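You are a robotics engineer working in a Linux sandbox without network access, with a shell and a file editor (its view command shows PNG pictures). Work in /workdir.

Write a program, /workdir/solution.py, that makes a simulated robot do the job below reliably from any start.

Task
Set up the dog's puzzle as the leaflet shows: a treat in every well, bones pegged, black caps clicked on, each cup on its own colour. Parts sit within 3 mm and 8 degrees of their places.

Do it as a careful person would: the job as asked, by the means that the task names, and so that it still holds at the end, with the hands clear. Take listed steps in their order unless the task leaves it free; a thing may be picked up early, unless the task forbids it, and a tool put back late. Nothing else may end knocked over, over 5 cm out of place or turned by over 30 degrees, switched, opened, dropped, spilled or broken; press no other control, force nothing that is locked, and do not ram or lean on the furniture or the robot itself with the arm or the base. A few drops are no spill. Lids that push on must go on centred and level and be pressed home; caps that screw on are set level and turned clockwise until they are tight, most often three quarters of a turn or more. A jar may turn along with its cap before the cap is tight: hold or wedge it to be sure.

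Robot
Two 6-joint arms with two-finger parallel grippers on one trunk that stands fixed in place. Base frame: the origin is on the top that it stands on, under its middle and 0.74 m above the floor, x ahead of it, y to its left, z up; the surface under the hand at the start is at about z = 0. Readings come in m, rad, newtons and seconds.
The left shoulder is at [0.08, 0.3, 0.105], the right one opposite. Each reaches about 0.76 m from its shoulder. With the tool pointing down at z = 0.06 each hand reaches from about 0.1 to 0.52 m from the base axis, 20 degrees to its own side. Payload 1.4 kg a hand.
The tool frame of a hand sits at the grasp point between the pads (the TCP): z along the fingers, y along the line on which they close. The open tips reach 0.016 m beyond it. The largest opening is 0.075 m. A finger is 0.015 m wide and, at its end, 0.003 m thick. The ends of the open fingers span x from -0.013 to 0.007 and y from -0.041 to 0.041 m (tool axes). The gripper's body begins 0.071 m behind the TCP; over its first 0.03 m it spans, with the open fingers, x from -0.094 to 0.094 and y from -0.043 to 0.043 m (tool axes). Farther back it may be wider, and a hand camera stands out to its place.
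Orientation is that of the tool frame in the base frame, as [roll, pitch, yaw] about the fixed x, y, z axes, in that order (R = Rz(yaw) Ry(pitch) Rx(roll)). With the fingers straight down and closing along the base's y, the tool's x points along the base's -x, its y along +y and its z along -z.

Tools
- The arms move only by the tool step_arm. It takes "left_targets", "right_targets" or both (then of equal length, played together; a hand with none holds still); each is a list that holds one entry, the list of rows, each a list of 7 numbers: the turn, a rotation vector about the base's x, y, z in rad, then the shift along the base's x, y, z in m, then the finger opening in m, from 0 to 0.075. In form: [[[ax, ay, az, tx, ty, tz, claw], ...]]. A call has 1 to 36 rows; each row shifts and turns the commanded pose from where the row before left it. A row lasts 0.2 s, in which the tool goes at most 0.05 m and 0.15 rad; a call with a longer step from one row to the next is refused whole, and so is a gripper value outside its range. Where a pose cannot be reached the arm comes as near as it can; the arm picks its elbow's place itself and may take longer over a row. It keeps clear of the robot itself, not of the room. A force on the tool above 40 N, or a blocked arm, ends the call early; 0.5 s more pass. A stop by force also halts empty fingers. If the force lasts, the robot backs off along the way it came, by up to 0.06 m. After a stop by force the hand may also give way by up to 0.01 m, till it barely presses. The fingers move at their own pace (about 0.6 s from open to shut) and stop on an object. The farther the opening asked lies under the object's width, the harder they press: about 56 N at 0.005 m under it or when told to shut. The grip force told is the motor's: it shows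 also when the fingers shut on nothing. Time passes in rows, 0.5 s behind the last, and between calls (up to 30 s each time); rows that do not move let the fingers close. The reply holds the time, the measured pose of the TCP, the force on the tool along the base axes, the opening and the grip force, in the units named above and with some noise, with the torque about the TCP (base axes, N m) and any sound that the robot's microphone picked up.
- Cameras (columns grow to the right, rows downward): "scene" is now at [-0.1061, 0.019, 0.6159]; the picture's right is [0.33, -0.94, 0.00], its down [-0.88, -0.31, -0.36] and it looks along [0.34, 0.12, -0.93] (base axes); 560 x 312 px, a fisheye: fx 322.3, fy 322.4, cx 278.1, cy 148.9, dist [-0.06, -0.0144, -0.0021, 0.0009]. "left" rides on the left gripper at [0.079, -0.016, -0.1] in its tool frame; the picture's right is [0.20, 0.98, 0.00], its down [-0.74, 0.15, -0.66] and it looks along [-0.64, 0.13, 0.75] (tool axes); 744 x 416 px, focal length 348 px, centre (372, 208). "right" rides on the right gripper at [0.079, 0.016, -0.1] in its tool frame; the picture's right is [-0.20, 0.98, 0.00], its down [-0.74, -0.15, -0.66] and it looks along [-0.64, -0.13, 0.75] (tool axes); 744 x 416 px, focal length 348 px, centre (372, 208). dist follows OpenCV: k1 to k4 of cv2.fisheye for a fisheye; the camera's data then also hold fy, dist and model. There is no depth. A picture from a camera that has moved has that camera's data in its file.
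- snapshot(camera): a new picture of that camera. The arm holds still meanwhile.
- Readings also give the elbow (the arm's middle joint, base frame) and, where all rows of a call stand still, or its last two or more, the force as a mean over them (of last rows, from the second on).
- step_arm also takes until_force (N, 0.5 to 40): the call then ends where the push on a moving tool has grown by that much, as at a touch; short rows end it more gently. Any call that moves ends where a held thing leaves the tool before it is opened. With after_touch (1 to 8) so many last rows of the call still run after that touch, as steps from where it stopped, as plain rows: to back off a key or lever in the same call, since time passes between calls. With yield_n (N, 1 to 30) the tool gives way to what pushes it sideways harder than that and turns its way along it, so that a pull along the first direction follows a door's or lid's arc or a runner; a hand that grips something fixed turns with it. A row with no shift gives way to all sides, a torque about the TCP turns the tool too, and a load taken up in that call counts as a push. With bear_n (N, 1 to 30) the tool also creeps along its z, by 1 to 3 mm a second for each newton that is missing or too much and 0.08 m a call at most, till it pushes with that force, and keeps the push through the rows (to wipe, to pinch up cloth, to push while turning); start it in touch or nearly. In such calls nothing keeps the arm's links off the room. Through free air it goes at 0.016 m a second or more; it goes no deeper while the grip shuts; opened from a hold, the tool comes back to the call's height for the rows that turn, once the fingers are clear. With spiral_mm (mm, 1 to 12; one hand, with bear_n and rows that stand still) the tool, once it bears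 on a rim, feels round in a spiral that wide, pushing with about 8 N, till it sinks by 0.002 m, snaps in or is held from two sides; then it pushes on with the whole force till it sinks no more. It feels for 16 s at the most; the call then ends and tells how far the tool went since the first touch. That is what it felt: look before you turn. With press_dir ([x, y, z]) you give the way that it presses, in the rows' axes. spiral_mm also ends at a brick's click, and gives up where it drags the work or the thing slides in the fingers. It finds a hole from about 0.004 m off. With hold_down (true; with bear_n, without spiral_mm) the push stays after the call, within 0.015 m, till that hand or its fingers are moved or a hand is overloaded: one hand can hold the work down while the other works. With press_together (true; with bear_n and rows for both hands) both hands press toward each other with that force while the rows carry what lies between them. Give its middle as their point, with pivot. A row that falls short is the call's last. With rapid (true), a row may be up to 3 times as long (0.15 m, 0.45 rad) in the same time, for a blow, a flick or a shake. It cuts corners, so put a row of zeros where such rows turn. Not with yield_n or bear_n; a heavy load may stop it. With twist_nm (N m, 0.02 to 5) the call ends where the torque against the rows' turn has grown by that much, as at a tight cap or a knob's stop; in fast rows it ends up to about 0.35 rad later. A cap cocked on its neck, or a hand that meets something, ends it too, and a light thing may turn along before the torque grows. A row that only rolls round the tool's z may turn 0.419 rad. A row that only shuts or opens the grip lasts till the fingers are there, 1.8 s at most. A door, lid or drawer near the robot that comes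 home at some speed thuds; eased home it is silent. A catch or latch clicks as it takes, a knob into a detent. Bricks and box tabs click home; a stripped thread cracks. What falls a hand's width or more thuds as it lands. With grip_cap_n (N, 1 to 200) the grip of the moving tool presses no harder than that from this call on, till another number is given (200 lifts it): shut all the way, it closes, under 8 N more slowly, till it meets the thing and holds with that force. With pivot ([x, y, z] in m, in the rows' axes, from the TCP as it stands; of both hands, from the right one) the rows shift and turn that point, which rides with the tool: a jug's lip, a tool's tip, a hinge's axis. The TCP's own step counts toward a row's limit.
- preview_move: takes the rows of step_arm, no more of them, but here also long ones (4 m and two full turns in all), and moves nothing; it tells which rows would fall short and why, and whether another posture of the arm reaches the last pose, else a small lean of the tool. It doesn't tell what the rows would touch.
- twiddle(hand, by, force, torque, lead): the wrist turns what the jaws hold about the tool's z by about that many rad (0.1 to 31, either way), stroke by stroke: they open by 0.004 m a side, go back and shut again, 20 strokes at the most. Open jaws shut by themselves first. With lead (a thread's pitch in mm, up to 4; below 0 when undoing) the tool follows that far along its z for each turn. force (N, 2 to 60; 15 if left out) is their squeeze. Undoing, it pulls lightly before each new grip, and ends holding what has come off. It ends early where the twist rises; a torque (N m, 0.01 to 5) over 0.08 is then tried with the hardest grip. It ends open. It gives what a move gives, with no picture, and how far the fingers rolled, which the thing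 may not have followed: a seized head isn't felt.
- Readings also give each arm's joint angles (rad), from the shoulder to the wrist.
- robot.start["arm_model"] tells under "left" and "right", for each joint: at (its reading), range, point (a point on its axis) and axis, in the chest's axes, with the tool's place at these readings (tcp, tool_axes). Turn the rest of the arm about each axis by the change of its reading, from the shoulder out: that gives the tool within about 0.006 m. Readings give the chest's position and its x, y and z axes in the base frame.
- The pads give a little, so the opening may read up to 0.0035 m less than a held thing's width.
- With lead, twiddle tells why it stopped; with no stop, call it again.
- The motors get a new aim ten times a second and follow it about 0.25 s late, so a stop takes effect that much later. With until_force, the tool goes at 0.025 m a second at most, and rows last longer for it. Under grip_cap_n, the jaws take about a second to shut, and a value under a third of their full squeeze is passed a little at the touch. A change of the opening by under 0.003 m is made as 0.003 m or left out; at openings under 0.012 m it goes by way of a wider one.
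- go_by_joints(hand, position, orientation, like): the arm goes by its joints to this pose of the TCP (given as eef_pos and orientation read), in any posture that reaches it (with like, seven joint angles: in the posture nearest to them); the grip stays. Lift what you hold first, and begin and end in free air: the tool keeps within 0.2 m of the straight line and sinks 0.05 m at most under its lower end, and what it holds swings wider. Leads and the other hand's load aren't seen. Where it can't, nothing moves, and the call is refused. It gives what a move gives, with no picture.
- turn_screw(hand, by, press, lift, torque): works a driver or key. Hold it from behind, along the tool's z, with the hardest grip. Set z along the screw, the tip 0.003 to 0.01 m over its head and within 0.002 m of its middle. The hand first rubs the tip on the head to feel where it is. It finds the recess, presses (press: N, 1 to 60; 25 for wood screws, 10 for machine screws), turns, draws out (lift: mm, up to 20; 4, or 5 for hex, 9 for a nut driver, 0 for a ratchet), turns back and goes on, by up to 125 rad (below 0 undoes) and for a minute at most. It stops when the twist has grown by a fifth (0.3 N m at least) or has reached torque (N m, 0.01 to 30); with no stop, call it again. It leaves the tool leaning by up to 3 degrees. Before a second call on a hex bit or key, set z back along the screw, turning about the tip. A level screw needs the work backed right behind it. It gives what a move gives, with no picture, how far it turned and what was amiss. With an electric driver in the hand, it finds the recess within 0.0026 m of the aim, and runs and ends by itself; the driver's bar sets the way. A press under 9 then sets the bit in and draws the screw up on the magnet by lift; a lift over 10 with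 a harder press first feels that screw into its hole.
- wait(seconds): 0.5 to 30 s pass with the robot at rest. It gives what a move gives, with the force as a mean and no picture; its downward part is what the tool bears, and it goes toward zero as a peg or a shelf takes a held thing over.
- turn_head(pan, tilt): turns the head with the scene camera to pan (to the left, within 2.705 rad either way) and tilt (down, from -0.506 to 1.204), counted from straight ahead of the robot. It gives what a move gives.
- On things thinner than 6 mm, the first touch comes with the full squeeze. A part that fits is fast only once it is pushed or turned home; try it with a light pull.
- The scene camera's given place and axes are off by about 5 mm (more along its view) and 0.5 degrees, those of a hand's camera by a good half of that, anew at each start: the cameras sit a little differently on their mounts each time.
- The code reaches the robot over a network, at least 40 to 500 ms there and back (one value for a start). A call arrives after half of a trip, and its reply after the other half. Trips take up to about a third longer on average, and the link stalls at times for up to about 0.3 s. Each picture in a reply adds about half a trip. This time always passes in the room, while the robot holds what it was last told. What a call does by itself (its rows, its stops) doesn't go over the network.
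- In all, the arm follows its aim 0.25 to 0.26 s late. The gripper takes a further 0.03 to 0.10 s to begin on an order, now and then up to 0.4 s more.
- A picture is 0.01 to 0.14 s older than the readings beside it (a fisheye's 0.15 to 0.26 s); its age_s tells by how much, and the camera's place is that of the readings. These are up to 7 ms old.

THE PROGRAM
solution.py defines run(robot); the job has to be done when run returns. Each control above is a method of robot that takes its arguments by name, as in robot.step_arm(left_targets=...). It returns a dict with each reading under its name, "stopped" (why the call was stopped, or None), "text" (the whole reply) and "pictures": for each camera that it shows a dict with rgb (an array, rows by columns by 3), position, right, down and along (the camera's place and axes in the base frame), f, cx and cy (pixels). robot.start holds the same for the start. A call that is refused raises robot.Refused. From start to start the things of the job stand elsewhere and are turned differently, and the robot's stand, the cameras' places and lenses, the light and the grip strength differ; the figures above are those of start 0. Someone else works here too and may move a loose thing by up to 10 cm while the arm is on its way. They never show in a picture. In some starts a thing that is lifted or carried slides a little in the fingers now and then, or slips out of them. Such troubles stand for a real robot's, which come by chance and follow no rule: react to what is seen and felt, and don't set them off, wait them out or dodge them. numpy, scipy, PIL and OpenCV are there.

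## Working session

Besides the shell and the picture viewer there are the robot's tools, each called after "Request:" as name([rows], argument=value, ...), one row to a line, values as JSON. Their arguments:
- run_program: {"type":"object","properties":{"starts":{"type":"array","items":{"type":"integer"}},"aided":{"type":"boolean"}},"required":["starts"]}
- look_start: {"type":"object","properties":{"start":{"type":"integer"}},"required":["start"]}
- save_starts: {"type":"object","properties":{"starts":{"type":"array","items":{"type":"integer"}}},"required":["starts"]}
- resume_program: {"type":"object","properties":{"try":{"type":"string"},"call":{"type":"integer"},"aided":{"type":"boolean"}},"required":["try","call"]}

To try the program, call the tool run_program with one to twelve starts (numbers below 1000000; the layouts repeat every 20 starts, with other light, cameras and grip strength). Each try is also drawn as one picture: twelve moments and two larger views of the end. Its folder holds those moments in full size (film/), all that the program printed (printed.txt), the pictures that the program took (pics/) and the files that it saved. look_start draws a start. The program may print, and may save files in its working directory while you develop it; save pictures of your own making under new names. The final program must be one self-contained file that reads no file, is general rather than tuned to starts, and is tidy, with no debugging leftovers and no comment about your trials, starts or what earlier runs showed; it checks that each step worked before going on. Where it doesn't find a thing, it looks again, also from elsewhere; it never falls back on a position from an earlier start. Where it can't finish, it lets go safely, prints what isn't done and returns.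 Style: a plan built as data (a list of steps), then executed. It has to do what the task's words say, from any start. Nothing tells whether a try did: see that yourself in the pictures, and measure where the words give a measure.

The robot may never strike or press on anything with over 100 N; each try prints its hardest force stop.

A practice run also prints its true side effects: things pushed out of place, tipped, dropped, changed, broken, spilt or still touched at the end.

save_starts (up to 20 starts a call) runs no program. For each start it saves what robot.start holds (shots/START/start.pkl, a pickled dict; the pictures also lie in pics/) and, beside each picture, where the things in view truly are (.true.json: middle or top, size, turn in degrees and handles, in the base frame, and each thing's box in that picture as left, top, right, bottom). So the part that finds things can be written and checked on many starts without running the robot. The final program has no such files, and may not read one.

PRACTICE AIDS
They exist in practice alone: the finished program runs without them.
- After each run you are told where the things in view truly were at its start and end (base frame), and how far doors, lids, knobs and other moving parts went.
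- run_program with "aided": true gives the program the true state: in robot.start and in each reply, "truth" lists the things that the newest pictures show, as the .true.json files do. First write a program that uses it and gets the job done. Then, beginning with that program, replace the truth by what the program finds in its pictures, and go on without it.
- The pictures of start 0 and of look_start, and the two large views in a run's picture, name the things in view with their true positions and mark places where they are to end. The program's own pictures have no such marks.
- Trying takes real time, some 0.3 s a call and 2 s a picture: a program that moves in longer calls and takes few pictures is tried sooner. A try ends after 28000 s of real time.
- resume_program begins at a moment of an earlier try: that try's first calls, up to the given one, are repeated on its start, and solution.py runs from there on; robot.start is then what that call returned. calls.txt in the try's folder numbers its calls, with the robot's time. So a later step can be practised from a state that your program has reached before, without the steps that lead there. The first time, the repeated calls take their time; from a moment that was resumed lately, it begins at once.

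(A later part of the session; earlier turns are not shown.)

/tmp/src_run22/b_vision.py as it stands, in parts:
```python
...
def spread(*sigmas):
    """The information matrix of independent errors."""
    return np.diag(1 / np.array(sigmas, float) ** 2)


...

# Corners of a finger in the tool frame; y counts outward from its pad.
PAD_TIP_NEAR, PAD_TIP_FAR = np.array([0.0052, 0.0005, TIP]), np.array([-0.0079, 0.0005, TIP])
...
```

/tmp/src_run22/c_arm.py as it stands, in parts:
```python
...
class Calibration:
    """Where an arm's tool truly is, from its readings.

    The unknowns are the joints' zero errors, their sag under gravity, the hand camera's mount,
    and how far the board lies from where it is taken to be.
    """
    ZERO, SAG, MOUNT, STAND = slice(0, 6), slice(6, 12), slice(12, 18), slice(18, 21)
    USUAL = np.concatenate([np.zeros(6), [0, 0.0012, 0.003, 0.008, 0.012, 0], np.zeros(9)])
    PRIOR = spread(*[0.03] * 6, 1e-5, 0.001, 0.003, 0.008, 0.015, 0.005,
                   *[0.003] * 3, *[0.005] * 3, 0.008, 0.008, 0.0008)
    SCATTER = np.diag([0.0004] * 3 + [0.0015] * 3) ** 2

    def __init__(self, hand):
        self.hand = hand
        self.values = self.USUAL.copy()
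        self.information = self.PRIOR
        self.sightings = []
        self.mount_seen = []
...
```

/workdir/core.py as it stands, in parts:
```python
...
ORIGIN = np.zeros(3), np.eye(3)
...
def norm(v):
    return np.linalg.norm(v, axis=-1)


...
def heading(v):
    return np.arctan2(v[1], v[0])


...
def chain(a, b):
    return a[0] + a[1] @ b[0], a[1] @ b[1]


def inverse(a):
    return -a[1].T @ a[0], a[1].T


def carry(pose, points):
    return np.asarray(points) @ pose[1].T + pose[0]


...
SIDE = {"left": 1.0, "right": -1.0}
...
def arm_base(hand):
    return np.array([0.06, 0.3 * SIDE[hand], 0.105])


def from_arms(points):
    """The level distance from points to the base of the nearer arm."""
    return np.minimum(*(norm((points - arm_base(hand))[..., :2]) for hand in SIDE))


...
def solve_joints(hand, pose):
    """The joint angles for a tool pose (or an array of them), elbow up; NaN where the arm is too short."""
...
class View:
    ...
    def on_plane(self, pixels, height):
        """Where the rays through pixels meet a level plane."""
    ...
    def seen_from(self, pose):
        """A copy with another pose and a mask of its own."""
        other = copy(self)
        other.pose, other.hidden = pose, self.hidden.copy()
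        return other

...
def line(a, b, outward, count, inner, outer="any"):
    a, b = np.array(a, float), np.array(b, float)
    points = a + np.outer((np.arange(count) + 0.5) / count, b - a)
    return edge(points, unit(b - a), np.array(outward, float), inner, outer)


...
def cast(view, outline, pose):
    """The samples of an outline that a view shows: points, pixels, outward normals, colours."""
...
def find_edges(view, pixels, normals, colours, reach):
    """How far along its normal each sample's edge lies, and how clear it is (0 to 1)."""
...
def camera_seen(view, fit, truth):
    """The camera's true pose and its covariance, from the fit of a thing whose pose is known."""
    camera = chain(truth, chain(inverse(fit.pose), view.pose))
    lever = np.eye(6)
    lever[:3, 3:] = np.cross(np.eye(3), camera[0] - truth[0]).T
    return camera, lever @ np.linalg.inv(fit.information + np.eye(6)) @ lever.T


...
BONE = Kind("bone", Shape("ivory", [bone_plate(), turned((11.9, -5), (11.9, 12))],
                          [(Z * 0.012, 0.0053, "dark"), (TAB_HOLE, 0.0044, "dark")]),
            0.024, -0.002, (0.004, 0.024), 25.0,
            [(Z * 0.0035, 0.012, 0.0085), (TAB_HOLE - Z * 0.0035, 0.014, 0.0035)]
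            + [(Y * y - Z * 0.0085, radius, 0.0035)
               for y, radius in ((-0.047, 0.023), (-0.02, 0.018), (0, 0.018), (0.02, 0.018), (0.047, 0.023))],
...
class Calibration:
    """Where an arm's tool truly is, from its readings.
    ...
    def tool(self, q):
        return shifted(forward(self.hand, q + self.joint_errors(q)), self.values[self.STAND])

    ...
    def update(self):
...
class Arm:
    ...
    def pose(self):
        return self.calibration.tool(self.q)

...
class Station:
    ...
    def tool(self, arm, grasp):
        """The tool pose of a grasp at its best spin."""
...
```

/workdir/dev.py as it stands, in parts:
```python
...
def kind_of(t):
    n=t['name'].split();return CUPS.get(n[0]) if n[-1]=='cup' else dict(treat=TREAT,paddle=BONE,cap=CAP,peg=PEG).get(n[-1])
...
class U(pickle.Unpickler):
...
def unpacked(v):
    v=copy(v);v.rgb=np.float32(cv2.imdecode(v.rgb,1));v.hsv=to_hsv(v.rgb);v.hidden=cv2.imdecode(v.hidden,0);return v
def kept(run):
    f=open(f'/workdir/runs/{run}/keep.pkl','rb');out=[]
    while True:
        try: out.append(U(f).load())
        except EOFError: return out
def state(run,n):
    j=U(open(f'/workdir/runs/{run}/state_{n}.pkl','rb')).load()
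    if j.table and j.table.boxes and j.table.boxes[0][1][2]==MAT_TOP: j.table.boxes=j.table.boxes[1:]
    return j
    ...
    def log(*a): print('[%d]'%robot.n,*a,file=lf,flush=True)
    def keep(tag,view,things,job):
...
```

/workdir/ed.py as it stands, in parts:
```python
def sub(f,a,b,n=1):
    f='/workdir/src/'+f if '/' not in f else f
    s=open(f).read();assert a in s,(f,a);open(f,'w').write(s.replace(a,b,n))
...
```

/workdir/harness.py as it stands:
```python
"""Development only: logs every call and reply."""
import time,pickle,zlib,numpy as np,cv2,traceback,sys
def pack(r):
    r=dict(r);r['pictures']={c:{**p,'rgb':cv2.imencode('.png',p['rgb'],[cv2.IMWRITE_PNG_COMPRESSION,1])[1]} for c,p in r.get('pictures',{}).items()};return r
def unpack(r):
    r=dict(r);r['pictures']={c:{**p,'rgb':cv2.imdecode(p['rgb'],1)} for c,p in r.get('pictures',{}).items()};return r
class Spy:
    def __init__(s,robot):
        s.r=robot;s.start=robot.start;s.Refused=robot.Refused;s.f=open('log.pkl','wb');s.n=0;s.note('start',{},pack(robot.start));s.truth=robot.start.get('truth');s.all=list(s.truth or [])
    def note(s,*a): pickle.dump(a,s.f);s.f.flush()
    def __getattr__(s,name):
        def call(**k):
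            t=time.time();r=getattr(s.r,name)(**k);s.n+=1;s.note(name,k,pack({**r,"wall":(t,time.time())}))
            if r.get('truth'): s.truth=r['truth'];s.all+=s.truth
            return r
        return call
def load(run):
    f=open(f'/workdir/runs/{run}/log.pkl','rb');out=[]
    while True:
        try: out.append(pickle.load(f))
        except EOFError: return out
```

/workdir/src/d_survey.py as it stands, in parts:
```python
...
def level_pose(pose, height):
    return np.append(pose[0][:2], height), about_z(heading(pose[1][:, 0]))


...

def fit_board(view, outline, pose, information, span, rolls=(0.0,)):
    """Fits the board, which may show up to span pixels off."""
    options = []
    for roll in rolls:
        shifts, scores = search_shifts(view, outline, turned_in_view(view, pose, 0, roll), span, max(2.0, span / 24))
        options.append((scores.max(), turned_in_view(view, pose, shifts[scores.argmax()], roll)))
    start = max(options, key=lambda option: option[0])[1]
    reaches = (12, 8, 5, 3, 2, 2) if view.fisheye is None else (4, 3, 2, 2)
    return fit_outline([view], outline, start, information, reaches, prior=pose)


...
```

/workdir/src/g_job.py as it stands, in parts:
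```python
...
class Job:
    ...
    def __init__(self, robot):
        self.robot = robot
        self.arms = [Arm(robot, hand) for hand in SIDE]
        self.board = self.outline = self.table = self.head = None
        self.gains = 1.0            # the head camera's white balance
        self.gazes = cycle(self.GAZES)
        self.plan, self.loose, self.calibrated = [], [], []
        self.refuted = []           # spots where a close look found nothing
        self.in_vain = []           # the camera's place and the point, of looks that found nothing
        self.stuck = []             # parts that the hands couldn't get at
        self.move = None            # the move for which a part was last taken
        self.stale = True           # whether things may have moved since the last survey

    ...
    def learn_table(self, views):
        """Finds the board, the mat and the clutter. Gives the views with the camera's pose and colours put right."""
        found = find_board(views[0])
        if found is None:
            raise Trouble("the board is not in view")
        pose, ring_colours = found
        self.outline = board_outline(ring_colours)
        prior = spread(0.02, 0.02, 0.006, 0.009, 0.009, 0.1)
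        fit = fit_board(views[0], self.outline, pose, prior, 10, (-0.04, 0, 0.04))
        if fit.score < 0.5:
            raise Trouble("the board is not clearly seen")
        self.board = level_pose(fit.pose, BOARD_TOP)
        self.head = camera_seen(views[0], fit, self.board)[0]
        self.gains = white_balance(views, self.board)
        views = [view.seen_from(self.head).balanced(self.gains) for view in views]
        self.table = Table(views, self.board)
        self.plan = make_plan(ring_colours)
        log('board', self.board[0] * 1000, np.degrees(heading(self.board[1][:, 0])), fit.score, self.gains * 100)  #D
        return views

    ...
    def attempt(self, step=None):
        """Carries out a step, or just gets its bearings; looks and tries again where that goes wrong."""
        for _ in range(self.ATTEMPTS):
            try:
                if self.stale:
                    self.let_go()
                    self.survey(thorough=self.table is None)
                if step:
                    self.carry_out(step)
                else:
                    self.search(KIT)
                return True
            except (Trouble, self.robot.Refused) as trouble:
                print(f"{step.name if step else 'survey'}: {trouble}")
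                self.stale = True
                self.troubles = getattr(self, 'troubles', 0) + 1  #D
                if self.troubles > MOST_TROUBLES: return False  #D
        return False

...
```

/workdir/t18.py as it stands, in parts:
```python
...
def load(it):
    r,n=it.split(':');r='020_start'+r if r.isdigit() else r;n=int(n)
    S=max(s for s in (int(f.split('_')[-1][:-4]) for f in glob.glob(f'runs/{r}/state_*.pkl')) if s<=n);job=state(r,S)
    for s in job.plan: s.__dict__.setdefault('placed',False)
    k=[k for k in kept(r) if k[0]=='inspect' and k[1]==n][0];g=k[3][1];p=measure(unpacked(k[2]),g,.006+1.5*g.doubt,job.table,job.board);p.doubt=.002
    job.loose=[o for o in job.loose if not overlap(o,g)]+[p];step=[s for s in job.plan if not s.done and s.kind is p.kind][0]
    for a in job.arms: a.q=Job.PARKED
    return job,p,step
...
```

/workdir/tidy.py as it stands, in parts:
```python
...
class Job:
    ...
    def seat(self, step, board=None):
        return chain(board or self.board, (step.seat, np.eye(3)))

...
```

```bash
cd /workdir; cat > t35.py <<'E'
from dev import *
ims=[]
for r in sys.argv[1:]:
    k=[k for k in kept(r) if k[0]=='survey'][0];v=unpacked(k[2])
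    im=cv2.resize(np.uint8(v.rgb),None,fx=2,fy=2,interpolation=cv2.INTER_CUBIC)
    ims.append(im)
cv2.imwrite('v/a.png',np.vstack(ims)[...,::-1])
E
python3 t35.py 026_start201 026_start174; cat src/a_geometry.py | sed -n 95,196p
```

```text
def nudged(pose, step):
    return pose[0] + step[:3], turn(step[3:]) @ pose[1]


def difference(a, b):
    return np.concatenate([a[0] - b[0], turn_of(a[1] @ b[1].T)])


def axes_along(up):
    """The axes whose z points along up and whose y is level."""
    return about_z(heading(up)) @ about_y(angle_between(up, Z))


def tool_axes(yaw, lean=0.0):
    """Fingers down, the camera facing along yaw; a lean points the fingers the way it faces."""
    return about_z(yaw) @ about_y(np.pi - lean)


# -------------------------------------------------------------------------------- kinematics

SIDE = {"left": 1.0, "right": -1.0}
UPPER_ARM, FOREARM, ELBOW_BEND, WRIST = 0.264, np.hypot(0.245, 0.06), np.arctan2(0.06, 0.245), 0.074
WRIST_TO_TCP = np.array([0.044, 0.0, 0.1663])
JOINT_LOW = np.array([-2.583, -1.536, ELBOW_BEND + 0.15, -1.536, 0.035, -2.059])
JOINT_HIGH = np.array([3.019, 2.059, 3.054, 1.536, 3.107, 2.059])
FULL_GAP = 0.075
TIP = 0.0165
PAD = np.array([-0.002, 0.0, TIP - 0.005])


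def arm_base(hand):
    return np.array([0.06, 0.3 * SIDE[hand], 0.105])


def from_arms(points):
    """The level distance from points to the base of the nearer arm."""
    return np.minimum(*(norm((points - arm_base(hand))[..., :2]) for hand in SIDE))


def links(hand, q):
    """The tool's pose, and a point on and the direction of each joint's axis."""
    s = SIDE[hand]
    base = arm_base(hand)
    r1 = about_z(-s * q[0])
    shoulder = base + 0.02 * r1[:, 0]
    elbow = shoulder + UPPER_ARM * (r1 @ about_y(q[1]))[:, 2]
    r3 = r1 @ about_y(q[1] + q[2] - np.pi / 2)
    wrist = elbow + r3 @ [0.245, 0.0, 0.06]
    r4 = r3 @ about_y(q[3])
    palm = wrist + WRIST * r4[:, 0]
    axes = r4 @ about_z(s * (q[4] - np.pi / 2)) @ about_x(-s * q[5]) @ about_y(np.pi / 2)
    points = np.array([base, shoulder, elbow, wrist, palm, palm])
    directions = np.array([-s * Z, r1[:, 1], r1[:, 1], r1[:, 1], s * r4[:, 2], -s * axes[:, 2]])
    return (palm + axes @ WRIST_TO_TCP, axes), points, directions


def forward(hand, q):
    return links(hand, q)[0]


def solve_joints(hand, pose):
    """The joint angles for a tool pose (or an array of them), elbow up; NaN where the arm is too short."""
    s = SIDE[hand]
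    x, y, z = np.moveaxis(pose[0] - pose[1] @ WRIST_TO_TCP - arm_base(hand), -1, 0)
    bearing = np.arctan2(y, x)
    (y_out, y_across, y_up), (z_out, z_across, z_up) = (
        (dot(axis, level(bearing)), dot(axis, level(bearing + np.pi / 2)), axis[..., 2])
        for axis in (pose[1][..., 1], pose[1][..., 2]))
    pitch, side = np.arctan2(-z_up, z_out), np.arcsin(np.clip(z_across, -1, 1))
    out, up = np.hypot(x, y) - 0.02 - WRIST * np.cos(pitch), z + WRIST * np.sin(pitch)
    cosine = (out**2 + up**2 - UPPER_ARM**2 - FOREARM**2) / (2 * UPPER_ARM * FOREARM)
    fold = np.arccos(np.where(np.abs(cosine) < 1, cosine, np.nan))
    q2 = np.arctan2(out, up) - np.arctan2(FOREARM * np.sin(fold), UPPER_ARM + FOREARM * cosine)
    q3 = fold + ELBOW_BEND
    roll = np.arctan2(y_out * np.sin(pitch) + y_up * np.cos(pitch),
                      y_across * np.cos(side) + (y_up * np.sin(pitch) - y_out * np.cos(pitch)) * np.sin(side))
    return np.stack([-s * bearing, q2, q3, pitch - q2 - q3 + np.pi / 2, np.pi / 2 + s * side, -s * roll], -1)


def joint_margins(q):
    return np.nan_to_num(np.minimum(q - JOINT_LOW, JOINT_HIGH - q), nan=-1.0)


def jacobian(hand, q, point=np.zeros(3)):
    """Shift of a point of the tool and turn of the tool, per joint."""
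    pose, points, directions = links(hand, q)
    return np.vstack([np.cross(directions, carry(pose, point) - points).T, directions.T])


def gravity_torques(hand, q):
    pose, points, directions = links(hand, q)
    masses = [((points[1] + points[2]) / 2, 1.2, 2), ((points[2] + points[3]) / 2, 1.0, 3),
              (points[4], 0.7, 4), (points[4] + pose[1] @ [0.01, 0.0, 0.07], 0.6, 6)]
    torques = np.zeros(6)
    for centre, kg, n in masses:
        lever = centre - points[:n]
        torques[:n] += 9.81 * kg * (lever[:, 0] * directions[:n, 1] - lever[:, 1] * directions[:n, 0])
    return torques
```

View /workdir/v/a.png

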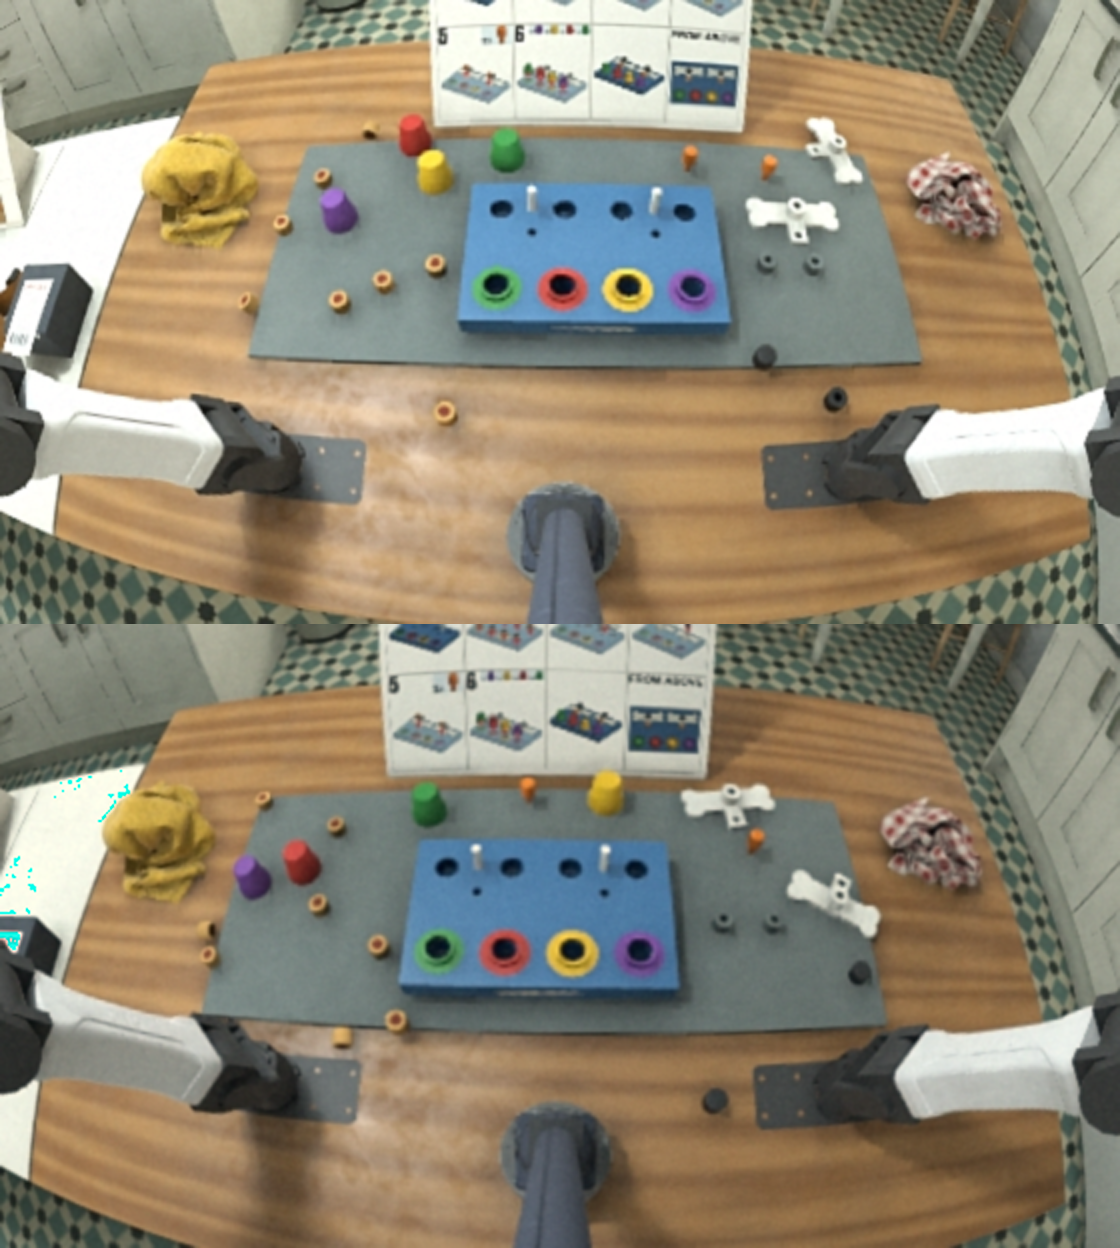

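```bash
cd /workdir; cat > t36.py <<'E'
from dev import *
import glob,os
if not os.path.exists('/tmp/first.pkl'):
    D=[]
    for r in sorted(glob.glob('runs/02[016]_*')):
        f=open(r+'/keep.pkl','rb')
        while True:
            k=U(f).load()
            if k[0]=='survey': break
        D.append((r[5:],k[2],k[5]))
    pickle.dump(D,open('/tmp/first.pkl','wb'))
D=pickle.load(open('/tmp/first.pkl','rb'))
def true_board(b): return (np.array([.306 if b[0]>.28 else .256,min((-.03,.27,-.23,-.28,.02,.07,-.08),key=lambda y:abs(y-b[1])),.039]),np.eye(3))
if __name__=='__main__':
    H=0.003;out=[]
    for r,v,board in D:
        v=unpacked(v);W=chain(true_board(board[0]),inverse(board));v=v.seen_from(chain(W,v.pose));row=[]
        for s in (1,-1):
            for a,b,o in (([.035,.198*s,H],[.085,.198*s,H],-s*Y),([.093,.205*s,H],[.093,.24*s,H],X),([.027,.205*s,H],[.027,.24*s,H],-X)):
                ol=lambda eye:line(a,b,o,14,'grey','wood')
                pts,px,nm,col=cast(v,ol,ORIGIN)
                if len(pts)<4: row.append(np.nan);continue
                off,cl=find_edges(v,px,nm,col,4)
                q=v.on_plane(px+nm*off[:,None],H);row.append(np.median((q-pts)@o)*1000 if cl.mean()>.2 else np.nan)
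        out.append(row);print(r,np.array(row))
    print(np.nanmean(out,0),np.nanstd(out,0))
E
python3 t36.py
```

```text
020_start1 [-1.   1.1  2.8 -1.8  1.5  2.6]
020_start10 [-1.4  1.   2.1 -1.7  1.3  2.6]
020_start11 [-0.8  2.1  0.5 -1.4  1.3  2.2]
020_start13 [-0.6  1.3  1.3 -1.6  1.3  1.6]
020_start14 [-1.3  1.6  2.3 -1.5  0.6  3.5]
020_start15 [-0.3  1.4  2.1 -1.5  1.3  2.3]
020_start18 [-1.6  0.7  2.2 -1.8  0.7  3.4]
020_start19 [-1.2  2.2  1.2 -1.3  1.   2.4]
020_start3 [-1.2  0.   2.4 -1.8  0.9  1.6]
020_start5 [-1.3  1.   2.5 -1.6  0.9  2.5]
020_start6 [-1.4  1.2  2.2 -1.7  0.8  2.5]
020_start9 [-1.2  1.   2.  -1.7  1.3  2.4]
021_start21 [-1.1  0.8  2.8 -2.1  1.3  2.6]
021_start23 [ nan  nan  1.6 -2.3  0.7  3. ]
021_start25 [-1.5  0.8  2.3 -2.2  1.   2.6]
021_start26 [-1.6  1.5  1.7 -1.5  1.2  2.6]
021_start29 [-1.3  0.9  2.3 -1.4  1.1  2.7]
021_start30 [-0.9  1.1  2.6 -2.1  1.4  2.6]
021_start31 [-0.6  0.5  2.7 -1.9  1.2  1.9]
021_start33 [-0.9  1.4  2.4 -1.8  1.6  2.4]
021_start34 [-1.1  1.1  2.2 -1.9  1.1  2.3]
021_start35 [-1.2  0.8  2.2 -1.6  1.1  2.5]
021_start38 [-1.1  0.7  2.4 -2.   1.3  2.1]
021_start39 [-1.7  1.1  2.1 -1.7  1.3  2.9]
026_start115 [ 0.5  1.4  1.6 -1.6  1.   2.1]
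026_start129 [-1.2  1.1  2.4 -1.9  1.1  2.2]
026_start139 [-1.9  1.2  2.5 -2.1  1.1  3. ]
026_start143 [-1.6  1.8  2.4 -1.6  0.8  2.7]
026_start147 [-1.5  1.3  2.3 -2.1  1.   3. ]
026_start160 [-1.5  1.6  2.1 -1.8  1.   2.8]
026_start166 [-1.7  1.2  2.9 -2.6 -0.7  3.5]
026_start174 [-1.2  1.2  2.5 -2.   0.9  2.7]
026_start176 [-1.3  1.7  1.7 -1.4  0.4  2.9]
026_start201 [-2.   1.7  2.2 -1.8  0.2  2.9]
026_start210 [-1.6  1.2  2.2 -1.8  1.4  2.3]
026_start213 [-2.   1.   2.3 -2.   1.   2.4]
[-1.2  1.2  2.2 -1.8  1.   2.6] [0.5 0.4 0.5 0.3 0.4 0.4]
```

```bash
cd /workdir; sed -i 's/fit_board(/search_and_fit(/g' src/*.py t27.py; python3 - <<'E'
from ed import *
sub('d_survey.py','"""Fits the board, which may show up to span pixels off."""','"""Fits an outline that may show up to span pixels off."""')
sub('b_vision.py','''# Corners of a finger''','''FOOT_CORNER = np.array([0.0347, 0.1005, 0.003])


def feet_outline(_):
    """The inner ends of the plates on which the arms stand."""
    parts = []
    for hand, side in SIDE.items():
        front, back = (arm_base(hand) * [1, 1, 0] + FOOT_CORNER * [ahead, -side, 1] for ahead in (1, -1))
        for a, b, outward in ((front, back, -side * Y), (front, front + side * 0.045 * Y, X),
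                              (back, back + side * 0.045 * Y, -X)):
            parts.append(line(a + 0.1 * (b - a), b - 0.1 * (b - a), outward, 16, "grey", "wood"))
    return np.vstack(parts)


# Corners of a finger''')
E
./build.sh; cat > t37.py <<'E'
from t36 import *
E=[]
for r,v,board in D:
    v=unpacked(v)
    fit=search_and_fit(v,feet_outline,(np.array([.06,0,0]),np.eye(3)) if 0 else ORIGIN,spread(0.01,0.01,1e-4,1e-4,1e-4,0.015),10)
    b=chain(inverse(level_pose(fit.pose,0)),board);T=true_board(board[0])
    e=[*(board[0]-T[0])[:2]*1000,np.degrees(heading(board[1][:,0])),*(b[0]-T[0])[:2]*1000,np.degrees(heading(b[1][:,0]))];E.append(e)
    print(r,'%.2f'%fit.score,fit.count,np.array(e))
print(np.sqrt((np.array(E)**2).mean(0)),np.mean(E,0))
E
python3 t37.py; grep -n "search_and_fit" src/*.py
```

```text
020_start1 0.91 96 [ 2.1  3.1 -0.   0.7  0.2 -0. ]
020_start10 0.81 96 [-1.3 -0.9 -0.1  0.6  0.2  0. ]
020_start11 0.90 96 [ 7.8 -1.1  0.   0.4  0.9  0.1]
020_start13 0.93 96 [-2.8 -0.3 -0.4  0.2  0.6  0. ]
020_start14 0.91 96 [ 3.4 -4.5  0.4  0.8  0.5  0.1]
020_start15 0.87 96 [ 1.1 -5.4 -0.1  0.6  0.7  0. ]
020_start18 0.90 96 [2.6 9.2 0.  0.9 0.5 0.1]
020_start19 0.79 96 [10.2  5.9  0.4  0.3  0.6  0.2]
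020_start3 0.88 96 [-0.8 -0.1 -0.4  0.8  0.  -0.1]
020_start5 0.91 96 [-2.2  3.9 -0.3  0.8  0.1 -0. ]
020_start6 0.89 96 [ 2.2 10.2  0.8  0.4  0.4  0.1]
020_start9 0.93 96 [-5.3  5.2 -0.   0.5  0.3 -0. ]
021_start21 0.91 96 [ 3.7 -1.3 -0.   0.8  0.2 -0.1]
021_start23 0.59 96 [-10.3  -7.6   0.1   0.6   1.2   0.1]
021_start25 0.92 96 [-0.8  1.8  0.4  0.8  0.4  0. ]
021_start26 0.91 96 [-6.  -1.   0.1  0.1  0.3  0.1]
021_start29 0.89 96 [-2.6 -1.6 -0.2  0.7  0.2  0. ]
021_start30 0.92 96 [-0.5  9.9  0.1  0.6  0.5 -0. ]
021_start31 0.92 96 [ 0.3 -3.3  0.   0.4  0.3 -0.1]
021_start33 0.94 96 [-3.2  2.  -0.1  0.4  0.4 -0. ]
021_start34 0.94 96 [-2.5  2.5 -0.1  0.6  0.3  0. ]
021_start35 0.95 96 [ 4.4  0.2 -0.4  0.7  0.1 -0. ]
021_start38 0.93 96 [ 4.4  2.  -0.5  0.7  0.1 -0.1]
021_start39 0.92 96 [-3.4  4.9 -0.   0.8  0.3  0. ]
026_start115 0.90 96 [ 5.1 -1.8 -0.3  0.6  1.3  0.1]
026_start129 0.92 96 [-7.  -0.1 -0.4  0.6  0.3 -0. ]
026_start139 0.91 96 [ 1.7  0.8 -0.   0.9  0.2  0. ]
026_start143 0.90 96 [-7.6  9.2  0.2  0.6  0.3  0.1]
026_start147 0.77 96 [-2.6  6.2  0.1  0.7  0.7  0.1]
026_start160 0.89 96 [4.7 9.9 0.6 0.6 0.5 0.1]
026_start166 0.86 96 [-1.2  6.3  0.3  0.7  1.2  0.2]
026_start174 0.87 96 [-0.1 -2.9 -0.7  0.8  0.4  0. ]
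026_start176 0.92 96 [10.9 -2.3 -0.1  0.7  0.8  0.2]
026_start201 0.71 96 [ -6.3 -10.5  -0.7   0.9   0.6   0.1]
026_start210 0.92 96 [-2.7  1.3 -0.2  0.5  0.1 -0. ]
026_start213 0.94 96 [-11.8  -0.3  -0.6   0.6   0.   -0. ]
[5.1 5.1 0.3 0.7 0.5 0.1] [-0.5  1.4 -0.1  0.6  0.4  0. ]
src/d_survey.py:102:def search_and_fit(view, outline, pose, information, span, rolls=(0.0,)):
src/g_job.py:120:        fit = search_and_fit(views[0], self.outline, pose, prior, 10, (-0.04, 0, 0.04))
src/g_job.py:135:        here = search_and_fit(view, self.outline, self.board, prior, 4)
src/g_job.py:137:            there = search_and_fit(view, self.outline, self.board, prior, 64, np.arange(-0.4, 0.41, 0.05))
src/g_job.py:255:            fit = search_and_fit(self.without_parts(view), self.outline, self.board, spread(*[0.03] * 3, *[0.1] * 3),
src/g_job.py:477:        fit = search_and_fit(view, self.outline, self.board, spread(0.003, 0.003, 0.0015, 0.006, 0.006, 0.015), 16)
```

```bash
cd /workdir; python3 - <<'E'
from ed import *
sub('g_job.py','''        self.head = camera_seen(views[0], fit, self.board)[0]
''','''        self.head = camera_seen(views[0], fit, self.board)[0]
        prior = spread(0.01, 0.01, 1e-4, 1e-4, 1e-4, 0.015)
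        feet = search_and_fit(views[0].seen_from(self.head), feet_outline, ORIGIN, prior, 10)
        if feet.score > self.SURE:
            self.board, self.head = (chain(inverse(level_pose(feet.pose, 0)), pose) for pose in (self.board, self.head))
        log('feet %.2f' % feet.score, feet.pose[0] * 1000)  #D
''')
sub('g_job.py','''"""Finds the board, the mat and the clutter. Gives the views with the camera's pose and colours put right."""''',
'''"""Finds the board, the mat and the clutter. Gives the views with the camera's pose and colours put right.

        The board tells the camera's height and tilt; the arms' foot plates tell its place and heading.
        """''')
E
./build.sh; cat > t38.py <<'E'
from t36 import true_board
from dev import *
from harness import load
import glob,collections
S=[0.008,0.003,0.0015,0.0007];R=collections.defaultdict(list)
for r in sorted(glob.glob('runs/02[16]_*')):
    r=r[5:];st=sorted(int(f.split('_')[-1][:-4]) for f in glob.glob(f'runs/{r}/state_*.pkl'));job=state(r,st[-1])
    K=kept(r);board0=K[0][5];W=chain(true_board(board0[0]),inverse(board0))
    L=load(r);cal={}
    for a in job.arms:
        if len(a.calibration.sightings)<4: continue
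        for s in S:
            c=Calibration(a.hand);c.mount_seen=a.calibration.mount_seen;c.PRIOR=c.PRIOR.copy();c.PRIOR[18,18]=c.PRIOR[19,19]=1/s**2
            for q,cam,d in a.calibration.sightings: c.sightings.append((q,chain(W,cam),d));c.update()
            cal[a.hand,s]=c
    for tag,n,v,things,truth,board in K:
        if tag!='inspect' or things[0].score<.45: continue
        hand=L[n][1]['camera'];rep=[l[2] for l in L[:n+1] if hand+'_eef_pos' in l[2]][-1]
        q=solve_joints(hand,(np.array(rep[hand+'_eef_pos']),Rotation.from_euler('xyz',rep[hand+'_orientation']).as_matrix()))
        p=things[0];T=[t for t in truth if kind_of(t) is p.kind]
        if not T or (hand,S[0]) not in cal: continue
        c0=carry(p.pose,-X*.01*(p.kind is BONE)-Z*0*p.sag);t=np.array(min(T,key=lambda t:norm(c0-t['centre']))['centre'])
        if norm(t-c0)>.03: continue
        ray=carry(inverse(v.pose),c0-Z*p.sag);e=[t-c0+Z*p.sag]
        for s in S: c=cal[hand,s];e.append(t-carry(chain(c.tool(q),c.mount),ray))
        d=from_arms(t);R['near' if d<.2 else 'far' if d>.45 else 'mid'].append(np.array(e)*1000)
for k,v in R.items():
    v=np.array(v);print(k,len(v));print(np.sqrt((v**2).mean(0)).T);print(' p95 xy',np.percentile(norm(v[...,:2]),95,axis=0),'p95 z',np.percentile(abs(v[...,2]),95,axis=0))
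E
time python3 t38.py
```

```text
near 70
[[6.2 3.  2.9 2.6 3.4]
 [5.4 2.5 2.5 2.6 3.8]
 [1.2 1.2 1.2 1.2 1.3]]
 p95 xy [14.   6.6  6.3  6.3  9. ] p95 z [2.3 2.3 2.2 2.2 2.3]
mid 375
[[6.2 3.3 3.2 2.9 3.1]
 [5.5 1.9 1.9 2.2 4. ]
 [1.6 1.6 1.6 1.6 1.7]]
 p95 xy [13.8  6.7  6.4  6.1  8.3] p95 z [2.6 2.6 2.6 2.7 3.2]
far 52
[[6.5 2.7 2.6 2.4 2.4]
 [6.5 1.9 1.8 2.2 4.2]
 [2.5 2.5 2.6 2.6 2.7]]
 p95 xy [15.2  5.1  4.8  5.1  7.7] p95 z [3.3 3.3 3.4 3.5 3.7]
real	0m13.793s
user	0m10.337s
sys	0m1.644s
```

```bash
cd /workdir; python3 - <<'E'
from ed import *
sub('c_arm.py','0.008, 0.008, 0.0008)','0.005, 0.005, 0.0008)')
sub('g_job.py','''        self.robot = robot
        self.arms''','''        self.robot = robot
        self.mishaps = Trouble, robot.Refused, ValueError, cv2.error    # the last two: a picture showed too little
        self.arms''')
sub('g_job.py','except (Trouble, self.robot.Refused) as trouble','except self.mishaps as trouble',2)
E
sed -n 1,95p src/a_geometry.py; sed -n 110,270p src/f_moves.py
```

```text
"""Sets up the dog's puzzle in the leaflet's order: treats, bones, caps, pegs, cups.

The head camera tells roughly where things are. The hand cameras then fit each thing's outline,
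and every look at the board also calibrates that arm. Lengths are in m, angles in rad, and a
pose is a pair (position, rotation matrix) in the base frame.
"""
from contextlib import suppress
from copy import copy
from dataclasses import dataclass
from functools import partial
from itertools import cycle, islice, permutations, product

import cv2
import numpy as np
from scipy.ndimage import binary_erosion, binary_fill_holes
from scipy.spatial.transform import Rotation

# ---------------------------------------------------------------------------------- geometry

MOST_TROUBLES = 14  #D
def log(*a): pass  #D
def keep(*a, **k): pass  #D
X, Y, Z = np.eye(3)
ORIGIN = np.zeros(3), np.eye(3)


def turn(vector):
    return Rotation.from_rotvec(vector).as_matrix()


def turn_of(matrix):
    return Rotation.from_matrix(matrix).as_rotvec()


def about_x(a):
    c, s = np.cos(a), np.sin(a)
    return np.array([[1, 0, 0], [0, c, -s], [0, s, c]])


def about_y(a):
    c, s = np.cos(a), np.sin(a)
    return np.array([[c, 0, s], [0, 1, 0], [-s, 0, c]])


def about_z(a):
    c, s = np.cos(a), np.sin(a)
    return np.array([[c, -s, 0], [s, c, 0], [0, 0, 1]])


def norm(v):
    return np.linalg.norm(v, axis=-1)


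def dot(a, b):
    return (a * b).sum(-1)


def unit(v):
    return v / (norm(v)[..., None] + 1e-12)


def heading(v):
    return np.arctan2(v[1], v[0])


def level(a):
    """Level unit vectors with the headings a."""
    return np.stack([np.cos(a), np.sin(a), np.zeros_like(a)], -1)


def angle_between(a, b):
    return np.arccos(np.clip(unit(a) @ unit(b), -1, 1))


def swing(a, b):
    """The least rotation that takes direction a to direction b."""
    axis = np.cross(a, b)
    return turn((unit(axis) if norm(axis) > 1e-9 else X) * angle_between(a, b))


def chain(a, b):
    return a[0] + a[1] @ b[0], a[1] @ b[1]


def inverse(a):
    return -a[1].T @ a[0], a[1].T


def carry(pose, points):
    return np.asarray(points) @ pose[1].T + pose[0]


def shifted(pose, by):
    return pose[0] + by, pose[1]


    def tool(self, arm, grasp):
        """The tool pose of a grasp at its best spin."""
        if (arm, grasp) not in self.tools:
            (strains, bounds, costs), best = self.table(arm), (np.inf, None)
            for spin in np.argsort(bounds[grasp]):
                if bounds[grasp, spin] >= best[0]:
                    break
                tool = chain(self.pose, (self.grasps.points[grasp, spin], self.grasps.axes[grasp, spin]))
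                gap = self.grasps.widths[grasp] + FINGER_PLAY
                cost = strains[grasp, spin] + crowding(arm, self.room, tool, gap, self.rise)
                best = min(best, (max(cost, bounds[grasp, spin]), tool), key=lambda option: option[0])
            costs[grasp], self.tools[arm, grasp] = best
        return self.tools[arm, grasp]


@dataclass
class Move:
    """Taking a part at one station and letting it go at another."""
    arm: Arm
    grasp: int
    source: Station
    goal: Station

    @property
    def take(self):
        return self.source.tool(self.arm, self.grasp)

    @property
    def leave(self):
        return self.goal.tool(self.arm, self.grasp)

    @property
    def width(self):
        return self.source.grasps.widths[self.grasp]

    @property
    def cost(self):
        if self.take is None or self.leave is None:
            return np.inf
        return (self.source.costs(self.arm) + self.source.grasps.costs + self.goal.costs(self.arm))[self.grasp]


def likeliest_way(arms, sources, goal, stopovers):
    """The moves to the goal that are cheapest as far as is known: their cost, their tolls, and the moves.

    A stopover is a station to let go at, the station at which the part then rests, and a toll.
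    """
    def costs(stations):
        return np.array([[station.costs(arm) for arm in arms] for station in stations])

    leaves, takes, tolls = zip((goal, goal, 0.0), *stopovers)
    leaving, taking = costs(leaves), costs(takes) + goal.grasps.costs
    to_go = leaving[0]
    for _ in range(3):
        after = np.append(0.0, (tolls + (taking + to_go).min((1, 2)))[1:])
        to_go = (leaving + after[:, None, None]).min(0)
    least, toll, moves = (costs(sources) + goal.grasps.costs + to_go).min(), 0.0, []
    while least < np.inf and not (moves and moves[-1].goal is goal):
        totals = costs(sources) + goal.grasps.costs + to_go
        source, arm, grasp = np.unravel_index(totals.argmin(), totals.shape)
        stop = (leaving[:, arm, grasp] + after).argmin()
        moves.append(Move(arms[arm], grasp, sources[source], leaves[stop]))
        sources, toll = [takes[stop]], toll + tolls[stop]
    return least, toll, moves


def best_way(arms, sources, goal, stopovers=()):
    """The cost and the moves of a cheap way to the goal for which there is room."""
    best = np.inf, []
    for tried in range(600):
        least, cost, moves = likeliest_way(arms, sources, goal, stopovers)
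        if least >= best[0] - 0.005 * tried:
            break
        for move in moves:
            cost += move.cost if cost < best[0] else np.inf
        best = min(best, (cost, moves), key=lambda way: way[0])
    log('  way %.2f after %d' % (best[0], tried), [(m.arm.hand[0], int(m.grasp), np.int32(m.goal.pose[0][:2] * 1000).tolist()) for m in best[1]])  #D
    return best


def viewpoints(arm, target, least):
    """Postures in which the hand camera sees a point beyond the fingers, from no nearer than least.

    Gives the joints, the camera's places, and how poor each view is.
    """
    grid = np.meshgrid(np.arange(-0.9, 0.95, 0.15), np.arange(0.13, 0.52, 0.04), (0.1, 0.135, 0.17, 0.22, 0.28),
                       np.arange(-1.8, 1.85, 0.3), np.arange(-0.45, 0.95, 0.15))
    aside, radius, height, yaw, lean = (values.ravel() for values in grid)
    base, values, mount = arm_base(arm.hand), arm.calibration.values, arm.calibration.mount
    bearing = heading(target - base) + aside
    positions = base * [1, 1, 0] + level(bearing) * radius[:, None] + Z * height[:, None]
    axes = Rotation.from_euler("ZY", np.stack([bearing + yaw, np.pi - lean], 1)).as_matrix()
    eyes = positions + axes @ mount[0]
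    local = np.einsum("nij,ni->nj", axes, target - eyes) @ mount[1]
    off_centre = norm((local[:, :2] / np.maximum(local[:, 2:], 0.01) - [0, -0.24]) * [1, 3.5])
    q = solve_joints(arm.hand, (positions - values[Calibration.STAND], axes)) - values[Calibration.ZERO]
    good = (off_centre < 0.6) & (norm(local) > least) & (joint_margins(q).min(1) > 0.15) & (q[:, 0] < 1.9)
    slant = 1 - unit(eyes - target)[:, 2]
    return q[good], eyes[good], (norm(local) + 0.08 * off_centre + 0.02 * np.abs(q[:, 5]) + 0.6 * slant**2)[good]


def is_roomy(arm, q, room):
    spare = np.min(room_to_spare(room, arm, q, hand_points(FULL_GAP)))
    return min(spare, room_to_itself(arm.hand, q, FULL_GAP)) > 0.035


def tucked(arm, bearing, radius=0.27, height=0.2, lean=0.33):
    """The joints with the hand drawn in and up; the bearing counts outward from straight ahead."""
    yaw = bearing * SIDE[arm.hand]
    return arm.joints((arm_base(arm.hand) * [1, 1, 0] + level(yaw) * radius + Z * height, tool_axes(yaw, lean)))


def ways_out(arm, q):
    """Chains of stops that lead up and away from a posture."""
    position, axes = arm.calibration.tool(q)
    across = level(heading(position - arm_base(arm.hand)) - np.pi / 2)
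    raised = (arm.joints((position + Z * 0.05, turn(across * lean) @ axes), 0.05) for lean in np.arange(0, 0.7, 0.1))
    raised = [stop for stop in raised if stop is not None][:1]
    bearing = max(-q[0], -1.2)
    tucks = [tucked(arm, bearing), tucked(arm, bearing, 0.35, 0.23, 0.7)]
    ways = [[], raised] + [[stop, np.append(0.9, stop[1:])] for stop in raised if stop[0] > 1.2]
    return ways + [way + [tuck] for tuck in tucks if tuck is not None for way in ways]


def route(arm, goal, room):
    """The stops of a short way to the goal's joints that keeps the hand and what it holds well clear."""
    def spare(q):
        return min(np.min(room_to_spare(room, arm, q, points)), room_to_itself(arm.hand, q, gap) - 0.004)

    def leg(a, b):
        key = a.tobytes() + b.tobytes()
        if key not in legs:
            length = np.abs(a - b) @ [0.3, 0.3, 0.3, 0.2, 0.15, 0.08]
            spares = np.array([spare(q) for q in np.linspace(a, b, int(length / 0.02) + 3)[1:]])
            legs[key] = length + 0.03 + 0.5 * tightness(spares, least, 0.03).sum()
        return legs[key]

    def cost(stops):
        return sum(map(leg, [arm.q] + stops, stops))

    gap = max(arm.gap, arm.opening)
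    points = hand_points(gap)
    if arm.held:
        corners = arm.held.kind.shape.corners
        points = np.vstack([points, carry(arm.held.pose, corners[::len(corners) // 60])])
    legs, least = {}, min(0.008, spare(arm.q) - 0.002, spare(goal) - 0.002)
    best = [goal]
    if cost(best) > 0.25:
        detours = (out + back[::-1] + [goal] for out in ways_out(arm, arm.q) for back in ways_out(arm, goal))
        best = min(detours, key=cost)
    if cost(best) == np.inf:
        arm.refused.append(goal)
        raise NoWay(f"the {arm.hand} arm has no free way")
    return best
```

```bash
cd /workdir; python3 - <<'E'
from ed import *
sub('a_geometry.py','''The head camera tells roughly where things are. The hand cameras then fit each thing's outline,
and every look at the board also calibrates that arm. Lengths are in m, angles in rad, and a
pose is a pair (position, rotation matrix) in the base frame.''','''The head camera tells roughly where things are, and a few looks at the board calibrate each arm.
The hand cameras then fit a part's outline before it is gripped, in the fingers and on its seat.
Lengths are in m, angles in rad, and a pose is a pair (position, rotation matrix) in the base frame.''')
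E
python3 final.py; cp solution.py stub.py; cp tidy.py solution.py; cp -r src /tmp/src_run27; cp tidy.py /tmp/tidy_run27.py; python3 -c "import solution"; df -h /workdir | tail -1
```

```text
once: ['__call__']
colours []
2422 lines; over 120: 0 over 130: 0
[]
/dev/vda        252G   13G   69G  16% /
```

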